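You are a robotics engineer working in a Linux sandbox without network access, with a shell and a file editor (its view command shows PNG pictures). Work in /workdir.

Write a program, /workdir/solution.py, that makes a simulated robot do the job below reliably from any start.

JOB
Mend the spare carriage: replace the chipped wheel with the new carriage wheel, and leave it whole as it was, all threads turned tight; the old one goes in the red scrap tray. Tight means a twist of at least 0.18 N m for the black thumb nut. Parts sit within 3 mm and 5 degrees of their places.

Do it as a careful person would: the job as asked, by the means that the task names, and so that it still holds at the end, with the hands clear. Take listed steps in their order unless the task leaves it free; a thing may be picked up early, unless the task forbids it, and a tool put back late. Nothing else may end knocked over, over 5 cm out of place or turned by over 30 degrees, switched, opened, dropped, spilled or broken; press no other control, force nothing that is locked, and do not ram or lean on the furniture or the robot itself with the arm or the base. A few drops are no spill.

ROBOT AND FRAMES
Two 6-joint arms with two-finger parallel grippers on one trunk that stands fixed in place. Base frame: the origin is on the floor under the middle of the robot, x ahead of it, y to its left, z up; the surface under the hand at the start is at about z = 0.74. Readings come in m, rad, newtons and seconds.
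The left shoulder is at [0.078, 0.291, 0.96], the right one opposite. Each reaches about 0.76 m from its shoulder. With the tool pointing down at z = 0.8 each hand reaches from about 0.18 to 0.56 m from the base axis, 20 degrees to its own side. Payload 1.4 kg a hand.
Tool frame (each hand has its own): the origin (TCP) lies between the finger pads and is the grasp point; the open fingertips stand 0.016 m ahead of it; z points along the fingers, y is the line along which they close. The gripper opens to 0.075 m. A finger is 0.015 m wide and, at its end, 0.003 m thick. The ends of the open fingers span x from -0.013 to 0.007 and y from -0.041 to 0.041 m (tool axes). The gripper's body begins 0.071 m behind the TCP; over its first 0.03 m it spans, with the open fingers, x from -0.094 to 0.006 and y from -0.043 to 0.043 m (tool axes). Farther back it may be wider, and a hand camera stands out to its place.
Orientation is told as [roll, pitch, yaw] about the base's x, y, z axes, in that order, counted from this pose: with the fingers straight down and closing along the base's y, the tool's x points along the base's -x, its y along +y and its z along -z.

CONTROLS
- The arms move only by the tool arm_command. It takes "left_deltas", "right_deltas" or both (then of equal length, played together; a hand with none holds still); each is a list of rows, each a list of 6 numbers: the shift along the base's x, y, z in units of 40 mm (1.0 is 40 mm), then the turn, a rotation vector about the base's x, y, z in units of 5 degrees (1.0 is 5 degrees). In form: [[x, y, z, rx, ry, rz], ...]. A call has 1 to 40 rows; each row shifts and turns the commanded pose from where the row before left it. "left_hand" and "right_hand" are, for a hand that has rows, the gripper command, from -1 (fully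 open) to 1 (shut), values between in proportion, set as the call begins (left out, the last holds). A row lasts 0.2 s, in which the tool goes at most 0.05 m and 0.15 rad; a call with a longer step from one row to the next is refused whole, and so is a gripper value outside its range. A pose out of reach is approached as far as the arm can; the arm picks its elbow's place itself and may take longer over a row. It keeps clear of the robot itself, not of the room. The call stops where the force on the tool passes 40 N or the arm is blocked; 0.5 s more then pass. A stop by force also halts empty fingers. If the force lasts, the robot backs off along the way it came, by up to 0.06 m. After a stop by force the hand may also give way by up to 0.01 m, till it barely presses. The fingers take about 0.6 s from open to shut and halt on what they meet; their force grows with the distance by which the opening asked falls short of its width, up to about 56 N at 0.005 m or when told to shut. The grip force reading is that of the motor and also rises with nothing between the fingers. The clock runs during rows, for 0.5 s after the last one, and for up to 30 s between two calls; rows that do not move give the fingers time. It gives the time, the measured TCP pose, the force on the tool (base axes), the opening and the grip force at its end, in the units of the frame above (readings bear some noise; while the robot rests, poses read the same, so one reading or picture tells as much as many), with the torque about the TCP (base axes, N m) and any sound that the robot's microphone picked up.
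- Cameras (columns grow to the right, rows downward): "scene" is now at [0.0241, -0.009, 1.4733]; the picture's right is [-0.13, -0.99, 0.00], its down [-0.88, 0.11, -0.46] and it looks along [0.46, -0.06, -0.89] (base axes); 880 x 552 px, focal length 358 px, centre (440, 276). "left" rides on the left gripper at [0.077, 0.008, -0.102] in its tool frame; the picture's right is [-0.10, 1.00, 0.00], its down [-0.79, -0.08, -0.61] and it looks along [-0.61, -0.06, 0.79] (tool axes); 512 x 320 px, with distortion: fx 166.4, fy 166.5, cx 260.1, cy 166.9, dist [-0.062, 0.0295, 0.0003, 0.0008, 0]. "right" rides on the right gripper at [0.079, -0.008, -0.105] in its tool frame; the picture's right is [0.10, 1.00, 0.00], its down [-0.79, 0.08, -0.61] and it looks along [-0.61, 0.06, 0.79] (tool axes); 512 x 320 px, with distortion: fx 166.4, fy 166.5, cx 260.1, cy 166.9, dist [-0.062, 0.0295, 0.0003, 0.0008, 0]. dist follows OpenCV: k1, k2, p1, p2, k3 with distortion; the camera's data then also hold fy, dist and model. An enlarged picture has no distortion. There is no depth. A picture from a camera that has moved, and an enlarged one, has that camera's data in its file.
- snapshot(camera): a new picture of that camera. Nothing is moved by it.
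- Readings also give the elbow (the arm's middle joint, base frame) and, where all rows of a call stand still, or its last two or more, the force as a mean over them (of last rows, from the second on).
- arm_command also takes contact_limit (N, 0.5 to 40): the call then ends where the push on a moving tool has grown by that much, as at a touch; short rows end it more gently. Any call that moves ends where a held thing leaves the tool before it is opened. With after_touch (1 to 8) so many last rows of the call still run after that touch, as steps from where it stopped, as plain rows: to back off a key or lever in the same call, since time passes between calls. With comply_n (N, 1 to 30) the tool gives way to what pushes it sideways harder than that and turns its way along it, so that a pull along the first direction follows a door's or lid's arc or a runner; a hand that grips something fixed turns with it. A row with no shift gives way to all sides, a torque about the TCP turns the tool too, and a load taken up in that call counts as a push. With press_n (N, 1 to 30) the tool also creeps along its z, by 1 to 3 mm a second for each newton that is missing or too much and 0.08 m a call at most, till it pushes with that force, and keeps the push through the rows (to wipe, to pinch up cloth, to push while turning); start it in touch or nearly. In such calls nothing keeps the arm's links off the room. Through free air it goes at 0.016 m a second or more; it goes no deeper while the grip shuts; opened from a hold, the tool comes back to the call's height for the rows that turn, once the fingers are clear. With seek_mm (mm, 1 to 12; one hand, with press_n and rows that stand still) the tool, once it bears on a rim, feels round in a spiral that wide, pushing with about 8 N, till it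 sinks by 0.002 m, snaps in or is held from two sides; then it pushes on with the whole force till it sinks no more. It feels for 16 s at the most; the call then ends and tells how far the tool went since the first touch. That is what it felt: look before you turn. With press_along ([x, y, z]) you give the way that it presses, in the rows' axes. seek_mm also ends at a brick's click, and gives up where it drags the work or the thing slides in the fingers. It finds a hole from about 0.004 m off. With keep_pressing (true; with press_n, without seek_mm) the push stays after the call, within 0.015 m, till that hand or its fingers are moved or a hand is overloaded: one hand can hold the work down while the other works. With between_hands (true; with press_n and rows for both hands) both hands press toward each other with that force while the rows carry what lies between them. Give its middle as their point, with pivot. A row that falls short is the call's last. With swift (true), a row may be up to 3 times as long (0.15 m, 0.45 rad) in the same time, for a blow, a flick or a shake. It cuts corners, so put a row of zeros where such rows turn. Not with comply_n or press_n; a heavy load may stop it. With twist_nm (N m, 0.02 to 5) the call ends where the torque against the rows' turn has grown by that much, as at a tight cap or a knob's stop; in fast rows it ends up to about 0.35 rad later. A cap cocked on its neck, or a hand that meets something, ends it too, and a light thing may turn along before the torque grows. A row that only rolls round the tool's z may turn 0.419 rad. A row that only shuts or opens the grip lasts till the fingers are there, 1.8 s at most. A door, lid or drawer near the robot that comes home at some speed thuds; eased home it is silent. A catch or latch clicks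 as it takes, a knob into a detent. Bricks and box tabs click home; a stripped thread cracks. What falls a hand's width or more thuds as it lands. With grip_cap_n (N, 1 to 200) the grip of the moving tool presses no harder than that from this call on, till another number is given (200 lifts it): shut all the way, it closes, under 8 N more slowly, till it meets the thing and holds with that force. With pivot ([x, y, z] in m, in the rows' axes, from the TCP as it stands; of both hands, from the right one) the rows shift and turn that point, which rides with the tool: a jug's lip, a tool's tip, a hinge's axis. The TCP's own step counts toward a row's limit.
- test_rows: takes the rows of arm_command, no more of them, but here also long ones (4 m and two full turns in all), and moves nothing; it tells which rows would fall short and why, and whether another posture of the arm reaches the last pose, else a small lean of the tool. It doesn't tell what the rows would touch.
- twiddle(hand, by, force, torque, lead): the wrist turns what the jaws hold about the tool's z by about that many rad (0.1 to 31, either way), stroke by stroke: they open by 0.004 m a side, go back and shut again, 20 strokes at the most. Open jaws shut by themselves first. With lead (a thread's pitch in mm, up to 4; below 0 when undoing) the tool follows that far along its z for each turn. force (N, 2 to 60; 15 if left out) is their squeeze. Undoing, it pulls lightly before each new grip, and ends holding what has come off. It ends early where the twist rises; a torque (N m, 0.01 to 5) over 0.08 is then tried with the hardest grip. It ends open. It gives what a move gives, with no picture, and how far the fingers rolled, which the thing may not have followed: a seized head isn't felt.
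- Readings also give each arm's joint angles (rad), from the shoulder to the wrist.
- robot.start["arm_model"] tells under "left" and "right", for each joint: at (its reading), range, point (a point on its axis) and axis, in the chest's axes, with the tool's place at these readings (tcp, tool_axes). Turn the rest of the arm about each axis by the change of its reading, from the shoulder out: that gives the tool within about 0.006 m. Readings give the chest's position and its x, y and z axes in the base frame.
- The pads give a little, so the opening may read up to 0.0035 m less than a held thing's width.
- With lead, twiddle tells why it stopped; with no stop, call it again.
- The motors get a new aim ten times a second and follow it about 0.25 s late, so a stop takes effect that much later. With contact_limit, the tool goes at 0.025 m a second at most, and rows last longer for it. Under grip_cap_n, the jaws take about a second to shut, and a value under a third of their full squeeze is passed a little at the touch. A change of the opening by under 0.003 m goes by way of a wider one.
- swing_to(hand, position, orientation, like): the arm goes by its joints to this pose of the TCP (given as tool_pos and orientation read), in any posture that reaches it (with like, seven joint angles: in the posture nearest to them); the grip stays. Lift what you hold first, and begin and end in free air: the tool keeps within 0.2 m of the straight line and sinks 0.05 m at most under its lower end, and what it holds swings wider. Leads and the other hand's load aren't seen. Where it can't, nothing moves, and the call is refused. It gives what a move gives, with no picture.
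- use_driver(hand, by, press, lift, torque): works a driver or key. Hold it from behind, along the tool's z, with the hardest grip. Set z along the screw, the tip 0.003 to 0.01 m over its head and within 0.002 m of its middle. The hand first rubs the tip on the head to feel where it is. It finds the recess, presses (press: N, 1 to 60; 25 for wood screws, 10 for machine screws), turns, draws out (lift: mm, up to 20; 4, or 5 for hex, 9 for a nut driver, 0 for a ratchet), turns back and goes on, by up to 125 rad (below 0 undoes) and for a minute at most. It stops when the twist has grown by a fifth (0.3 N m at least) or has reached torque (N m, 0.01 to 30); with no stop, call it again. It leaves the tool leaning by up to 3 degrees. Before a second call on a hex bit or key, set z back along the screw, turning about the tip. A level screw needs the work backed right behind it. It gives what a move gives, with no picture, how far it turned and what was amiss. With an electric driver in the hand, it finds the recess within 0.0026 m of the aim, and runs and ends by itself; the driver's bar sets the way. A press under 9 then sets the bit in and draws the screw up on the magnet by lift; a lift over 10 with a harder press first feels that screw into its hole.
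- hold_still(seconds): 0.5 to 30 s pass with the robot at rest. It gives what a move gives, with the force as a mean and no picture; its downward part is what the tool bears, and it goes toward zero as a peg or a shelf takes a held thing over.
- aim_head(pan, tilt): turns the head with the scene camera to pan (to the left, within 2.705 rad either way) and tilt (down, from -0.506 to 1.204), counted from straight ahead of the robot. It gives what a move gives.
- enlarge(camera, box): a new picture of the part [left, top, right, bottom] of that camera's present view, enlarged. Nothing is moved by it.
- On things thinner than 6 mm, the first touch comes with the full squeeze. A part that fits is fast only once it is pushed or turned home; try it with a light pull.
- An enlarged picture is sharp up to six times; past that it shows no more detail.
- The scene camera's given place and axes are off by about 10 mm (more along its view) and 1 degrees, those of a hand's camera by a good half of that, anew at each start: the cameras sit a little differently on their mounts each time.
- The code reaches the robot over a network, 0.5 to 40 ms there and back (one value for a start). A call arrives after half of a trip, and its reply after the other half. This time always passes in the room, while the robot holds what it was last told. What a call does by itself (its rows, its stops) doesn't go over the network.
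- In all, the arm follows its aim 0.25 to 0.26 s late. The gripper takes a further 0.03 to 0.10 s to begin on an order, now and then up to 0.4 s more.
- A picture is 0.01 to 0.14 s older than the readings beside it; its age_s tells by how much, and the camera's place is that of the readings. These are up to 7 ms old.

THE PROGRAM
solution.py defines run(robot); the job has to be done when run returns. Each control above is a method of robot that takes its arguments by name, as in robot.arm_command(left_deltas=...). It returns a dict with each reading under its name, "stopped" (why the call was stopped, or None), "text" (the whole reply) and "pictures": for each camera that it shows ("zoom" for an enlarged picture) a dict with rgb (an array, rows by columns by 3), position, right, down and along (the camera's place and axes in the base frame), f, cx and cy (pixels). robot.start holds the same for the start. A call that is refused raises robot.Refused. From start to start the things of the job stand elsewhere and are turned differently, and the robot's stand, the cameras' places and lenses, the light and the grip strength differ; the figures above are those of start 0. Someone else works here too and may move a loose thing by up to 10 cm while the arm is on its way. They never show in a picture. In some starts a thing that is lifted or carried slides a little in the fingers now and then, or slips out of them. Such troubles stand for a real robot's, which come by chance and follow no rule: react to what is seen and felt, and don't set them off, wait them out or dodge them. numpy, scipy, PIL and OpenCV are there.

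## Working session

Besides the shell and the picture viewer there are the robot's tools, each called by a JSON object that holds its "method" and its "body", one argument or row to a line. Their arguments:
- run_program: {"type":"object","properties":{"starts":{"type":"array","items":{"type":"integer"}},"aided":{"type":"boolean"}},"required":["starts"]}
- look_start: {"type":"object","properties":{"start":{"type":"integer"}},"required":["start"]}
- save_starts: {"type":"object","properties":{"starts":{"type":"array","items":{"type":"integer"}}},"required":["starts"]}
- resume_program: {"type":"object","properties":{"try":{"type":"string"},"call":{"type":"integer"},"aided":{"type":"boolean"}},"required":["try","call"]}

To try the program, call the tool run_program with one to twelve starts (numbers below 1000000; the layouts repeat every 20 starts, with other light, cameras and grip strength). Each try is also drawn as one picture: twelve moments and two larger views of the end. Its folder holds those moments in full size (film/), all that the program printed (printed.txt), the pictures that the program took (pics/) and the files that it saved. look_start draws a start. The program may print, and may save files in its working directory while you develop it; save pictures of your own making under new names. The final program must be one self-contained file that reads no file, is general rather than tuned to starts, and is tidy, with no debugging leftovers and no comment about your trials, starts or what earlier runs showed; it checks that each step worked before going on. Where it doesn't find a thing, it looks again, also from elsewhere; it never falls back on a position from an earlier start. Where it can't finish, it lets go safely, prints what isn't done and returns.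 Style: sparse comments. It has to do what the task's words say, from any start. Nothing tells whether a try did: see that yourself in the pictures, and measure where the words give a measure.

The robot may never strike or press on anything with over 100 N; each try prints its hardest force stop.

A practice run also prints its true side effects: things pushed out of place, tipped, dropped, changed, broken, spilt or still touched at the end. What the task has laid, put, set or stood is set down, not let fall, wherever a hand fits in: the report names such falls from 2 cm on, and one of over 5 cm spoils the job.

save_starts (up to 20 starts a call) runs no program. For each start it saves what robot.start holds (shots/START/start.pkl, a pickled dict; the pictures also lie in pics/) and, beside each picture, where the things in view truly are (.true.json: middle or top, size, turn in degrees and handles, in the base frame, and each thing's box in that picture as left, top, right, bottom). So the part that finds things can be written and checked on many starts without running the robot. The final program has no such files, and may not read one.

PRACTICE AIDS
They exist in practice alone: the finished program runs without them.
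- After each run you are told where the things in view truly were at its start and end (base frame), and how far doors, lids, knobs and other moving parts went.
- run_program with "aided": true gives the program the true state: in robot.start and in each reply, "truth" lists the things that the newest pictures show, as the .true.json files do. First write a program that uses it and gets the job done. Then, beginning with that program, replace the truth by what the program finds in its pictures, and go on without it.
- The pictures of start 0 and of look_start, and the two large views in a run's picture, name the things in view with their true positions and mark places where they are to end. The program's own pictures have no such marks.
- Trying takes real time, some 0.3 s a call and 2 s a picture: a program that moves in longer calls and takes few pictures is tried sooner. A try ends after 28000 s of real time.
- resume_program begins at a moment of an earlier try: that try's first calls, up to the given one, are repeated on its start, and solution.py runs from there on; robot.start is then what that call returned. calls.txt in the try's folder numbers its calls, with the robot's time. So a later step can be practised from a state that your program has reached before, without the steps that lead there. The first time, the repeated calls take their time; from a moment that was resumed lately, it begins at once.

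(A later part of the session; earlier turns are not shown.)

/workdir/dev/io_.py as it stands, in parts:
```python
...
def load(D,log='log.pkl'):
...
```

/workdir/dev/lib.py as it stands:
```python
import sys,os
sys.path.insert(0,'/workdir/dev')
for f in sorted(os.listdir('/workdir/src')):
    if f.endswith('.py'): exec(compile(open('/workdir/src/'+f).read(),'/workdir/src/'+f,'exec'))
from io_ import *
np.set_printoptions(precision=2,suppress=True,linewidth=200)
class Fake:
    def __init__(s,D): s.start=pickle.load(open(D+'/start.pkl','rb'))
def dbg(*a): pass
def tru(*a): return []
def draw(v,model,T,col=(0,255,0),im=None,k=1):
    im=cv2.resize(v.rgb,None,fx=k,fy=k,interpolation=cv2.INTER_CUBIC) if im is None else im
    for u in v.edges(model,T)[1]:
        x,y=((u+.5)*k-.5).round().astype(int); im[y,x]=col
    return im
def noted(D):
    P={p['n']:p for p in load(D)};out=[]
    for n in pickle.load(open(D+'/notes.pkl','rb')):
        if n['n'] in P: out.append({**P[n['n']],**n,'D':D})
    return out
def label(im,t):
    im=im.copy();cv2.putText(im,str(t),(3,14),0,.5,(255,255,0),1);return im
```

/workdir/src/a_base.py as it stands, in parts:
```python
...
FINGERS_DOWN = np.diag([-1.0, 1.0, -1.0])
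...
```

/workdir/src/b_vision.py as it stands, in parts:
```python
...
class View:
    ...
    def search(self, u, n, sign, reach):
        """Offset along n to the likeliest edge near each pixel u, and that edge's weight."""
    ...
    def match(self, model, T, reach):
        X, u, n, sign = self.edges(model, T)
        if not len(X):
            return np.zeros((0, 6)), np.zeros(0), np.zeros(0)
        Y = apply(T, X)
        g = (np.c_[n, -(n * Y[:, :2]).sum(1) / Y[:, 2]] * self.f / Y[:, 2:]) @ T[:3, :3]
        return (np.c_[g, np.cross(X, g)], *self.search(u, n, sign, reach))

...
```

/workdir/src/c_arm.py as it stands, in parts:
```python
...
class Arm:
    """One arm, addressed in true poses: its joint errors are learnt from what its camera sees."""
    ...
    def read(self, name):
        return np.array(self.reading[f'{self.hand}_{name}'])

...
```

```bash
cd /workdir && python3 - <<'E'
import re
for s,k in ((23,0),(25,1),(27,0)):
    print(s)
    for l in open(f'runs/011_start{s}/out.txt'):
        m=re.match(r'\[\d+ \d+s\] (t ?\S*|do 1\d|do 2\d) \[(.*?)\] (\S+) (\S+) \[(.*?)\] \[(.*?)\] (\S+) (.*)',l)
        if m: print('  ',m[1],'w',m[3],'F',m[4],'tz',m[6].split()[2],'lag',round(float(m[7])),'yaw',eval(m[8])[k][1],'xy',m[2].split()[:2])
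        elif 'TEXT' in l or 'wiggled' in l: print(l[:200])
import pickle
for T,t in pickle.load(open('runs/011_start20/probe.pkl','rb'))[:3]: print(t[:600])
E
```

```text
23
[56 141s] wiggled 0.004 [-0.83  0.19  6.6  -0.9  -3.99 -2.89] [-2.1  0.6  1.2] [([0.445, 0.163, 0.818], -53.0, 0), ([0.516, 0.092, 0.81], -45.0, 0)]

   do 10 w 0.0271 F 16.5 tz 0.05 lag 12 yaw 136.0 xy ['0.22', '0.02']
   do 11 w 0.0264 F 15.8 tz 0.07 lag 27 yaw -33.0 xy ['0.02', '0.42']
   do 12 w 0.0254 F 14.6 tz 0.07 lag 21 yaw -47.0 xy ['-1.91', '-7.31']
   do 13 w 0.0223 F 13.3 tz 0.08 lag 19 yaw -50.0 xy ['-2.66', '-11.07']
   do 14 w 0.0216 F 13.7 tz 0.09 lag 15 yaw -52.0 xy ['-2.75', '-12.26']
   do 15 w 0.0266 F 14.0 tz 0.21 lag 32 yaw -53.0 xy ['-1.03', '-6.23']
   t w 0.0264 F 60.0 tz -0.02 lag -2 yaw -53.0 xy ['-0.14', '1.52']
   t 0.18 w 0.0264 F 59.5 tz 0.13 lag 21 yaw -53.0 xy ['-0.02', '0.5']
   t 0.16 w 0.0264 F 59.9 tz 0.27 lag 37 yaw -54.0 xy ['-0.6', '-0.31']
   t 0.14 w 0.0264 F 60.2 tz 0.43 lag 52 yaw -54.0 xy ['-0.53', '0.45']
   t 0.12 w 0.0264 F 59.7 tz 0.47 lag 68 yaw -54.0 xy ['-0.32', '-0.47']
   t 0.10 w 0.0264 F 59.2 tz 0.38 lag 56 yaw -54.0 xy ['-0.75', '-0.4']
   t 0.08 w 0.0264 F 58.5 tz 0.47 lag 53 yaw -54.0 xy ['-1.17', '0.06']
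   t 0.06 w 0.0262 F 57.9 tz 0.4 lag 57 yaw -54.0 xy ['-1.28', '-0.26']
   t 0.04 w 0.0262 F 58.1 tz 0.33 lag 42 yaw -54.0 xy ['-1.49', '-0.26']
   t 0.02 w 0.0259 F 57.3 tz 0.3 lag 46 yaw -54.0 xy ['-1.63', '0.39']
   t 0.00 w 0.0259 F 56.5 tz 0.5 lag 57 yaw -55.0 xy ['-1.73', '-0.32']
   t -0.02 w 0.0259 F 57.0 tz 0.51 lag 64 yaw -55.0 xy ['-1.56', '0.14']
   t -0.04 w 0.0259 F 56.7 tz 0.54 lag 67 yaw -55.0 xy ['-1.48', '0.21']
   t -0.06 w 0.0259 F 56.7 tz 0.6 lag 76 yaw -56.0 xy ['-1.68', '-0.4']
   t -0.08 w 0.0259 F 55.6 tz 0.6 lag 76 yaw -56.0 xy ['-1.5', '-0.23']
   t -0.10 w 0.0259 F 56.5 tz 0.57 lag 79 yaw -57.0 xy ['-1.62', '-0.25']
   t -0.12 w 0.0259 F 56.2 tz 0.73 lag 81 yaw -58.0 xy ['-1.74', '-0.37']
   t -0.14 w 0.0259 F 56.5 tz 0.65 lag 80 yaw -59.0 xy ['-1.47', '-0.29']
   t -0.16 w 0.0259 F 56.8 tz 0.71 lag 81 yaw -60.0 xy ['-1.39', '-0.22']
   t -0.18 w 0.0259 F 56.9 tz 0.68 lag 84 yaw -61.0 xy ['-1.32', '-0.14']
   t -0.20 w 0.0259 F 56.5 tz 0.72 lag 89 yaw -61.0 xy ['-1.34', '-0.26']
   t -0.22 w 0.0259 F 56.5 tz 0.72 lag 89 yaw -62.0 xy ['-1.47', '-0.28']
   t -0.24 w 0.0259 F 56.5 tz 0.77 lag 91 yaw -63.0 xy ['-1.39', '-0.3']
   t -0.26 w 0.0259 F 56.3 tz 0.79 lag 94 yaw -64.0 xy ['-1.42', '-0.22']
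   t -0.28 w 0.0259 F 56.4 tz 0.8 lag 98 yaw -65.0 xy ['-1.24', '-0.24']
   t -0.30 w 0.0259 F 56.4 tz 0.86 lag 100 yaw -66.0 xy ['-1.37', '-0.25']
   t -0.32 w 0.0259 F 56.8 tz 0.82 lag 105 yaw -66.0 xy ['-1.19', '-0.26']
   t -0.34 w 0.0259 F 56.6 tz 0.94 lag 105 yaw -67.0 xy ['-1.32', '-0.18']
   t -0.36 w 0.0259 F 57.0 tz 0.9 lag 109 yaw -68.0 xy ['-1.24', '-0.3']
   t -0.38 w 0.0259 F 56.3 tz 0.89 lag 108 yaw -69.0 xy ['-1.28', '-0.22']
   t -0.40 w 0.0259 F 56.9 tz 0.93 lag 108 yaw -70.0 xy ['-1.21', '-0.04']
   t -0.42 w 0.0259 F 56.9 tz 0.95 lag 115 yaw -70.0 xy ['-1.23', '-0.14']
   t -0.44 w 0.0259 F 56.8 tz 0.99 lag 111 yaw -71.0 xy ['-1.27', '-0.06']
   t -0.46 w 0.0262 F 56.9 tz 1.04 lag 118 yaw -72.0 xy ['-1.49', '-0.07']
   t -0.48 w 0.0262 F 57.4 tz 1.04 lag 119 yaw -73.0 xy ['-1.33', '0.31']
   t -0.50 w 0.0262 F 57.2 tz 1.02 lag 124 yaw -74.0 xy ['-1.25', '0.11']
   t -0.52 w 0.0262 F 57.3 tz 1.06 lag 122 yaw -75.0 xy ['-1.19', '0.1']
   t -0.54 w 0.0262 F 57.9 tz 1.09 lag 128 yaw -75.0 xy ['-1.11', '-0.01']
   t -0.56 w 0.0262 F 57.9 tz 1.06 lag 127 yaw -76.0 xy ['-1.05', '0.18']
   t -0.58 w 0.0262 F 57.4 tz 1.12 lag 130 yaw -77.0 xy ['-0.98', '0.07']
   t -0.60 w 0.0262 F 58.4 tz 1.04 lag 126 yaw -77.0 xy ['-0.81', '-0.13']
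   t -0.62 w 0.0264 F 59.1 tz 1.14 lag 119 yaw -78.0 xy ['-0.63', '-0.32']
   t -0.64 w 0.0264 F 58.6 tz 1.03 lag 123 yaw -78.0 xy ['-0.66', '-0.41']
   t -0.66 w 0.0264 F 59.3 tz 1.05 lag 120 yaw -78.0 xy ['-0.59', '-0.61']
   t -0.68 w 0.0264 F 60.2 tz 0.99 lag 117 yaw -79.0 xy ['-0.41', '-0.71']
   t -0.70 w 0.0266 F 59.8 tz 1.07 lag 117 yaw -79.0 xy ['-0.24', '-0.91']
   t -0.72 w 0.0266 F 60.2 tz 0.98 lag 112 yaw -79.0 xy ['-0.18', '-0.8']
   t -0.74 w 0.0266 F 59.8 tz 0.95 lag 113 yaw -79.0 xy ['-0.21', '-0.7']
   t -0.76 w 0.0269 F 60.0 tz 0.98 lag 112 yaw -80.0 xy ['-0.34', '-0.69']
   t -0.78 w 0.0269 F 59.9 tz 0.89 lag 104 yaw -80.0 xy ['-0.67', '-0.28']
[155 358s]    TEXT arm_command ['left hand out of reach, approached as far as the arm can: row 9 (row 9: joint 4 at its end (1 is at the shoulder); short by 0.015 m and 0.035 rad)'] None

25
[71 170s] wiggled 0.004 [  2.61  -2.02   8.24  -7.51 -11.57  -1.01] [-1.7  2.3 -0.3] [([0.41, 0.057, 0.81], -45.0, 0), ([0.485, -0.015, 0.819], -57.0, 1)]

   do 10 w 0.0275 F 6.9 tz 0.03 lag 17 yaw 170.0 xy ['-0.6', '1.5']
   do 11 w 0.027 F 12.2 tz 0.02 lag 18 yaw 34.0 xy ['-1.33', '-1.2']
   do 12 w 0.0265 F 9.1 tz 0. lag 14 yaw -105.0 xy ['-1.04', '-0.09']
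   do 13 w 0.027 F 9.0 tz 0.06 lag 15 yaw 117.0 xy ['-1.24', '-1.']
   do 14 w 0.0275 F 6.9 tz 0.03 lag 20 yaw -20.0 xy ['-1.04', '-0.29']
   do 15 w 0.0267 F 5.0 tz 0.06 lag 20 yaw -106.0 xy ['-0.44', '2.83']
   do 16 w 0.0273 F 7.7 tz 0.08 lag 12 yaw -113.0 xy ['-0.65', '-0.4']
   do 17 w 0.0273 F 9.3 tz 0.08 lag 17 yaw -115.0 xy ['-1.66', '-3.82']
   do 18 w 0.0278 F 8.1 tz 0.15 lag 23 yaw -119.0 xy ['-0.84', '-0.71']
   t w 0.0267 F 55.8 tz 0.03 lag 2 yaw -119.0 xy ['-1.01', '-1.54']
   t 0.18 w 0.0267 F 56.0 tz 0.11 lag 26 yaw -119.0 xy ['-0.34', '-0.69']
   t 0.16 w 0.0267 F 55.8 tz 0.31 lag 44 yaw -119.0 xy ['-0.16', '-0.35']
[133 352s]    TEXT arm_command ['left hand out of reach, approached as far as the arm can: row 11 (row 11: joint 4 at its end (1 is at the shoulder); short by 0.024 m and 0.052 rad)'] None

27
[58 145s] wiggled 0.004 [ 0.31 -0.69  6.84 -2.88 -5.27  0.24] [-0.7 -0.6  4.4] [([0.375, 0.092, 0.818], -51.0, 0), ([0.445, 0.021, 0.81], -45.0, 0)]

   do 10 w 0.0274 F 14.8 tz 0.06 lag 13 yaw 145.0 xy ['-0.77', '-1.44']
   do 11 w 0.0274 F 7.5 tz 0.09 lag 18 yaw -21.0 xy ['-0.47', '-0.72']
   do 12 w 0.0266 F 10.1 tz 0.12 lag 29 yaw -42.0 xy ['-1.87', '-3.21']
   do 13 w 0.0266 F 9.8 tz 0.18 lag 31 yaw -42.0 xy ['-2.67', '-3.69']
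   do 14 w 0.0266 F 11.0 tz 0.11 lag 27 yaw -43.0 xy ['-1.57', '-2.32']
   do 15 w 0.0266 F 7.2 tz 0.13 lag 25 yaw -44.0 xy ['-1.97', '-3.79']
   t w 0.0266 F 58.0 tz 0.04 lag 0 yaw -44.0 xy ['0.28', '-0.68']
   t 0.18 w 0.0266 F 57.8 tz 0.09 lag 27 yaw -44.0 xy ['0.36', '-0.61']
   t 0.16 w 0.0266 F 58.3 tz 0.18 lag 42 yaw -44.0 xy ['0.34', '-0.74']
   t 0.14 w 0.0266 F 57.9 tz 0.32 lag 52 yaw -44.0 xy ['0.42', '-0.76']
   t 0.12 w 0.0266 F 58.4 tz 0.38 lag 49 yaw -45.0 xy ['0.08', '-0.87']
   t 0.10 w 0.0266 F 58.3 tz 0.4 lag 54 yaw -46.0 xy ['0.14', '-0.89']
   t 0.08 w 0.0266 F 58.0 tz 0.41 lag 55 yaw -47.0 xy ['-0.1', '-1.39']
   t 0.06 w 0.0266 F 58.1 tz 0.5 lag 62 yaw -48.0 xy ['-0.32', '-1.79']
   t 0.04 w 0.0266 F 58.2 tz 0.4 lag 57 yaw -49.0 xy ['0.23', '-0.44']
   t 0.02 w 0.0266 F 58.2 tz 0.41 lag 60 yaw -50.0 xy ['-0.51', '-1.81']
   t 0.00 w 0.0266 F 58.0 tz 0.49 lag 60 yaw -51.0 xy ['0.15', '-0.56']
   t -0.02 w 0.0266 F 58.0 tz 0.47 lag 67 yaw -52.0 xy ['-0.58', '-1.83']
   t -0.04 w 0.0266 F 58.5 tz 0.54 lag 67 yaw -53.0 xy ['0.07', '-0.97']
   t -0.06 w 0.0266 F 57.6 tz 0.51 lag 66 yaw -54.0 xy ['-0.57', '-1.75']
   t -0.08 w 0.0266 F 58.1 tz 0.56 lag 68 yaw -55.0 xy ['-0.21', '-1.28']
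   t -0.10 w 0.0266 F 58.0 tz 0.57 lag 75 yaw -56.0 xy ['-0.94', '-2.15']
   t -0.12 w 0.0266 F 58.1 tz 0.7 lag 76 yaw -57.0 xy ['0.32', '-0.62']
   t -0.14 w 0.0266 F 58.2 tz 0.59 lag 78 yaw -58.0 xy ['-0.32', '-1.6']
   t -0.16 w 0.0266 F 57.8 tz 0.76 lag 82 yaw -58.0 xy ['-0.16', '-1.51']
   t -0.18 w 0.0266 F 57.7 tz 0.65 lag 88 yaw -59.0 xy ['-1.', '-2.']
   t -0.20 w 0.0266 F 58.2 tz 0.68 lag 84 yaw -60.0 xy ['-0.85', '-1.9']
   t -0.22 w 0.0266 F 58.4 tz 0.66 lag 90 yaw -61.0 xy ['-0.88', '-2.1']
   t -0.24 w 0.0266 F 58.2 tz 0.7 lag 94 yaw -62.0 xy ['-0.83', '-2.01']
   t -0.26 w 0.0266 F 57.8 tz 0.76 lag 95 yaw -63.0 xy ['-0.87', '-1.91']
   t -0.28 w 0.027 F 58.4 tz 0.74 lag 90 yaw -63.0 xy ['-0.52', '-1.92']
   t -0.30 w 0.027 F 57.9 tz 0.63 lag 85 yaw -63.0 xy ['-0.77', '-1.91']
   t -0.32 w 0.027 F 58.0 tz 0.8 lag 83 yaw -63.0 xy ['-0.22', '-0.83']
   t -0.34 w 0.0266 F 57.8 tz 0.6 lag 76 yaw -64.0 xy ['-1.17', '-1.79']
   t -0.36 w 0.0266 F 58.3 tz 0.59 lag 78 yaw -64.0 xy ['-1.21', '-1.88']
   t -0.38 w 0.0266 F 58.2 tz 0.6 lag 73 yaw -64.0 xy ['-1.26', '-1.67']
   t -0.40 w 0.0266 F 58.5 tz 0.53 lag 73 yaw -64.0 xy ['-1.3', '-1.95']
   t -0.42 w 0.0266 F 57.9 tz 0.48 lag 66 yaw -64.0 xy ['-0.85', '-1.55']
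   t -0.44 w 0.0266 F 57.9 tz 0.49 lag 66 yaw -64.0 xy ['-1.', '-2.03']
   t -0.46 w 0.0266 F 57.8 tz 0.46 lag 62 yaw -64.0 xy ['-0.75', '-1.92']
   t -0.48 w 0.0263 F 57.7 tz 0.38 lag 63 yaw -64.0 xy ['-0.58', '-2.49']
   t -0.50 w 0.0263 F 57.6 tz 0.43 lag 51 yaw -65.0 xy ['-0.74', '-2.77']
   t -0.52 w 0.0259 F 57.3 tz 0.34 lag 46 yaw -65.0 xy ['-0.09', '-2.16']
   t -0.54 w 0.0259 F 57.7 tz 0.41 lag 53 yaw -65.0 xy ['-0.12', '-2.45']
   t -0.56 w 0.0259 F 58.2 tz 0.44 lag 63 yaw -65.0 xy ['-0.36', '-2.74']
   t -0.58 w 0.0259 F 58.2 tz 0.61 lag 67 yaw -65.0 xy ['0.2', '-1.97']
   t -0.60 w 0.0259 F 57.8 tz 0.51 lag 70 yaw -65.0 xy ['-0.14', '-3.22']
   t -0.62 w 0.0259 F 58.1 tz 0.58 lag 77 yaw -65.0 xy ['-0.28', '-3.31']
   t -0.64 w 0.0259 F 58.2 tz 0.67 lag 85 yaw -65.0 xy ['-0.52', '-3.6']
   t -0.66 w 0.0256 F 57.8 tz 0.61 lag 88 yaw -65.0 xy ['-0.56', '-3.59']
   t -0.68 w 0.0259 F 58.0 tz 0.77 lag 94 yaw -66.0 xy ['-0.4', '-3.49']
   t -0.70 w 0.0259 F 58.2 tz 0.85 lag 99 yaw -66.0 xy ['-0.54', '-3.38']
   t -0.72 w 0.0259 F 57.9 tz 0.85 lag 102 yaw -67.0 xy ['-0.58', '-3.55']
   t -0.74 w 0.0259 F 57.9 tz 0.87 lag 101 yaw -68.0 xy ['-0.52', '-3.44']
   t -0.76 w 0.0259 F 58.3 tz 0.88 lag 107 yaw -69.0 xy ['-0.36', '-3.05']
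   t -0.78 w 0.0259 F 57.9 tz 0.94 lag 108 yaw -69.0 xy ['-0.4', '-3.52']
[155 352s]    TEXT arm_command ['left hand out of reach, approached as far as the arm can: row 8 (row 8: joint 4 at its end (1 is at the shoulder); short by 0.007 m and 0.017 rad)'] None

every row is in reach
left hand would fall short: row 28, 29, 30, 31, 32, 33, 34, 35, 36, 37 (row 28: the arm would meet the robot's body; short by 0.008 m and 0.0 rad; no clear posture reaches the last pose from here; it does with the tool turned by [-0.401, 0.279, -0.192] rad about the base axes)
left hand would fall short: row 11, 12, 13, 14, 15, 16, 17, 18, 19, 20, 21, 22, 23, 24, 25, 26, 27, 28, 29, 30, 31, 32, 33, 34, 35, 36, 37 (row 11: the arm would meet the robot's body; short by 0.006 m and 0.0 rad; no clear posture reaches the last pose from here; it does with the tool turned by [-0.122, 0.489, 0.122] rad about the base axes)
```

```bash
cd /workdir && python3 - <<'E'
exec(open('dev/lib.py').read())
import re
for D in sorted(glob.glob('runs/01[01]_*')):
    L=pickle.load(open(D+'/log.pkl','rb'));last={}
    for l in L:
        for t in l[3].get('truth') or []:
            if 'centre' not in t:continue
            if (t['name']=='carriage wheel' and t['centre'][2]<.749) or 'tray' in t['name']:
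                c=np.array(t['centre']);n=t['name']
                if n in last and np.linalg.norm(c-last[n][0])>.008: print(D,n,last[n][0]*1000,last[n][1:],'->',c*1000,l[0],l[4]['time'],l[4]['left_tool_pos'])
                last[n]=(c,l[0],l[4]['time'],l[4]['left_tool_pos'])
L=pickle.load(open('runs/010_start18/log.pkl','rb'))
print([(l[0],[t['centre'] for t in l[3].get('truth') or [] if t['name']=='carriage wheel' and t['centre'][2]<.749]) for l in L[:18]])
# deck
P=[]
for D in glob.glob('runs/011_*'):
    A=Arm(Fake(D),'left')
    for T,t in pickle.load(open(D+'/probe.pkl','rb')):
        m=re.search(r'\(row (\d+): (.*?);',t)
        if m and 'body' not in m[2]: continue
        z=.92-(int(m[1])-1)*.005+.0025 if m else .73
        P.append((T,z))
pickle.dump((P,A.mount),open('dev/probe.pkl','wb'))
print(A.mount*1000)
for T,z in sorted(P,key=lambda p:(p[0]@A.mount)[0,3])[::2]:
    T=T.copy();T[2,3]=z;c=(T@A.mount)[:3,3];e=Rotation.from_matrix(T[:3,:3]@FINGERS_DOWN).as_euler('yzx')
    print((T[:3,3]*1000).round(),(c*1000).round(),'lean %.2f yaw %.2f'%(-e[0],e[1]))
E
```

```text
runs/010_start18 carriage wheel [278. 152. 747.] (171, 346.9, [0.3785, 0.126, 0.7964]) -> [200. 201. 747.] 172 348.8 [0.2145, 0.1836, 0.804]
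[(1, [[0.278, 0.152, 0.747]]), (2, [[0.278, 0.152, 0.747]]), (3, [[0.278, 0.152, 0.747]]), (4, [[0.278, 0.152, 0.747]]), (5, [[0.278, 0.152, 0.747]]), (6, [[0.278, 0.152, 0.747]]), (7, [[0.278, 0.152, 0.747]]), (8, [[0.278, 0.152, 0.747]]), (9, [[0.278, 0.152, 0.747]]), (10, [[0.278, 0.152, 0.747]]), (11, [[0.278, 0.152, 0.747]]), (12, [[0.278, 0.152, 0.747]]), (13, [[0.278, 0.152, 0.747]]), (14, [[0.278, 0.152, 0.747]]), (15, [[0.278, 0.152, 0.747]]), (16, [[0.278, 0.152, 0.747]]), (17, [[0.278, 0.152, 0.747]]), (18, [[0.278, 0.152, 0.747]])]
[[ -98.66 -786.25 -609.99   80.28]
 [ 995.12  -77.6   -60.93    7.02]
 [   0.57 -613.02  790.07 -104.47]
 [   0.      0.      0.   1000.  ]]
[177. 147. 862.] [ 65.  90. 905.] lean 0.59 yaw 0.53
[195. 146. 822.] [ 71. 140. 865.] lean 0.59 yaw 0.11
[175. 176. 872.] [ 75. 121. 938.] lean 0.39 yaw 0.56
[187. 102. 848.] [ 80.  51. 905.] lean 0.46 yaw 0.50
[180. 116. 867.] [ 90.  48. 937.] lean 0.36 yaw 0.71
[185. 189. 918.] [ 93. 241. 997.] lean 0.27 yaw -0.45
[177. 124. 872.] [ 96. 183. 958.] lean 0.21 yaw -0.56
[175.  91. 872.] [ 99. 162. 954.] lean 0.25 yaw -0.69
[200. 106. 772.] [102. 136. 857.] lean 0.22 yaw -0.23
[215. 210. 802.] [104. 169. 860.] lean 0.46 yaw 0.41
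[181.  99. 872.] [108. 184. 942.] lean 0.36 yaw -0.80
[192.  81. 842.] [111.  11. 920.] lean 0.29 yaw 0.78
[213. 136. 812.] [115. 200. 872.] lean 0.45 yaw -0.52
[222. 173. 782.] [115. 193. 857.] lean 0.31 yaw -0.12
[201. 193. 922.] [124. 279. 986.] lean 0.41 yaw -0.78
[185. 108. 730.] [126. 101. 848.] lean -0.19 yaw 0.24
[196. 202. 747.] [128. 239. 854.] lean -0.03 yaw -0.40
[202. 176. 762.] [132. 233. 859.] lean 0.09 yaw -0.60
[176. 114. 872.] [139. 135. 997.] lean -0.33 yaw -0.34
[184. 103. 872.] [141. 177. 973.] lean 0.05 yaw -0.96
[187. 149. 730.] [141. 168. 852.] lean -0.28 yaw -0.27
[249.  82. 788.] [145.  43. 857.] lean 0.36 yaw 0.42
[212. 180. 747.] [146. 219. 855.] lean -0.04 yaw -0.44
[212. 181. 742.] [150. 157. 857.] lean -0.13 yaw 0.47
[268. 102. 802.] [150.  92. 861.] lean 0.46 yaw 0.15
[269. 139. 802.] [151. 160. 858.] lean 0.48 yaw -0.12
[229. 210. 772.] [153. 277. 857.] lean 0.22 yaw -0.65
[196.  87. 730.] [159. 107. 855.] lean -0.33 yaw -0.33
[175. 133. 872.] [162. 213. 977.] lean -0.00 yaw -1.32
[213.  93. 730.] [163.  88. 852.] lean -0.27 yaw 0.24
[201. 198. 730.] [165. 203. 857.] lean -0.38 yaw 0.06
[207. 128. 730.] [166. 112. 854.] lean -0.32 yaw 0.54
[230. 192. 730.] [169. 199. 847.] lean -0.17 yaw -0.00
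[240. 118. 747.] [171. 152. 854.] lean -0.03 yaw -0.37
[293. 115. 802.] [173. 105. 856.] lean 0.49 yaw 0.14
[256. 164. 747.] [178. 191. 850.] lean 0.02 yaw -0.25
[299. 111. 798.] [181.  92. 852.] lean 0.49 yaw 0.22
[293. 114. 792.] [182.  76. 852.] lean 0.45 yaw 0.39
[268. 187. 768.] [182. 245. 850.] lean 0.24 yaw -0.53
[297. 109. 788.] [184.  91. 852.] lean 0.40 yaw 0.22
[197.  84. 838.] [184. 179. 928.] lean 0.16 yaw -1.36
[300. 109. 802.] [190. 163. 853.] lean 0.52 yaw -0.40
[296. 209. 730.] [191. 234. 806.] lean 0.30 yaw -0.17
[182.  83. 872.] [ 192.  117. 1000.] lean 2.75 yaw -1.49
[176. 218. 872.] [194. 269. 993.] lean 2.91 yaw -1.36
[247. 116. 730.] [195. 122. 851.] lean -0.25 yaw 0.02
[251. 175. 730.] [196. 141. 845.] lean -0.15 yaw 0.66
[171.  81. 872.] [200. 127. 993.] lean 2.91 yaw -1.15
[194. 215. 842.] [201. 338. 890.] lean 0.55 yaw -1.57
[298. 181. 730.] [201. 228. 806.] lean 0.30 yaw -0.39
[214. 182. 730.] [202. 225. 854.] lean -0.32 yaw -1.15
[283. 207. 730.] [205. 219. 836.] lean -0.02 yaw -0.06
[265. 103. 730.] [206. 183. 817.] lean 0.19 yaw -0.86
[173. 184. 872.] [207. 301. 923.] lean -2.62 yaw -1.34
[220. 210. 730.] [208. 309. 817.] lean 0.19 yaw -1.38
[265. 206. 730.] [208. 256. 838.] lean -0.04 yaw -0.63
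[277.  83. 730.] [209. 125. 836.] lean -0.01 yaw -0.47
[188. 137. 867.] [215. 209. 975.] lean 3.10 yaw -1.31
[220. 181. 730.] [218. 221. 856.] lean -0.35 yaw -1.35
[209.  95. 788.] [222. 207. 855.] lean -2.77 yaw -1.51
[208.  98. 842.] [223. 141. 966.] lean 2.83 yaw -1.38
[275. 196. 730.] [225. 157. 846.] lean -0.16 yaw 0.77
[196. 198. 832.] [226. 309. 897.] lean -2.74 yaw -1.37
[205. 163. 848.] [228. 201. 972.] lean 2.82 yaw -1.19
[299. 196. 730.] [230. 141. 828.] lean 0.08 yaw 0.76
[231. 117. 730.] [233. 169. 851.] lean -0.25 yaw -1.48
[248. 210. 730.] [234. 241. 857.] lean -0.40 yaw -0.95
[299.  88. 730.] [236.  49. 839.] lean -0.06 yaw 0.64
[244.  99. 730.] [236. 220. 780.] lean 0.53 yaw -1.45
[255.  81. 730.] [240. 165. 830.] lean 0.05 yaw -1.32
[269.  94. 730.] [244. 121. 857.] lean -0.38 yaw -0.62
[248. 126. 730.] [246. 239. 798.] lean 0.37 yaw -1.49
[205. 180. 832.] [249. 260. 928.] lean -3.04 yaw -1.14
[191. 211. 857.] [252. 302. 931.] lean -2.82 yaw -1.04
[288. 124. 730.] [253. 106. 856.] lean -0.35 yaw 0.67
[245. 192. 730.] [256. 280. 828.] lean -3.06 yaw -1.53
[266. 211. 730.] [260. 263. 851.] lean -0.25 yaw -1.32
[300. 179. 730.] [265. 180. 857.] lean -0.40 yaw 0.17
[277.  86. 730.] [266. 176. 826.] lean 0.10 yaw -1.37
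[271. 120. 730.] [269. 193. 840.] lean -0.08 yaw -1.44
[211. 134. 798.] [280. 234. 851.] lean -2.64 yaw -1.02
[247. 181. 730.] [286. 278. 811.] lean -2.89 yaw -1.26
[260. 147. 730.] [291. 228. 829.] lean -3.08 yaw -1.29
[272. 126. 730.] [294. 164. 855.] lean 2.82 yaw -1.21
[271. 188. 730.] [301. 268. 831.] lean -3.09 yaw -1.30
[287. 149. 730.] [313. 205. 847.] lean 2.97 yaw -1.25
[261.  89. 730.] [316. 184. 804.] lean -2.82 yaw -1.11
[293. 211. 730.] [322. 279. 839.] lean 3.08 yaw -1.26
[283. 210. 730.] [333. 289. 823.] lean -3.01 yaw -1.08
[297. 187. 730.] [342. 288. 803.] lean -2.81 yaw -1.22
```

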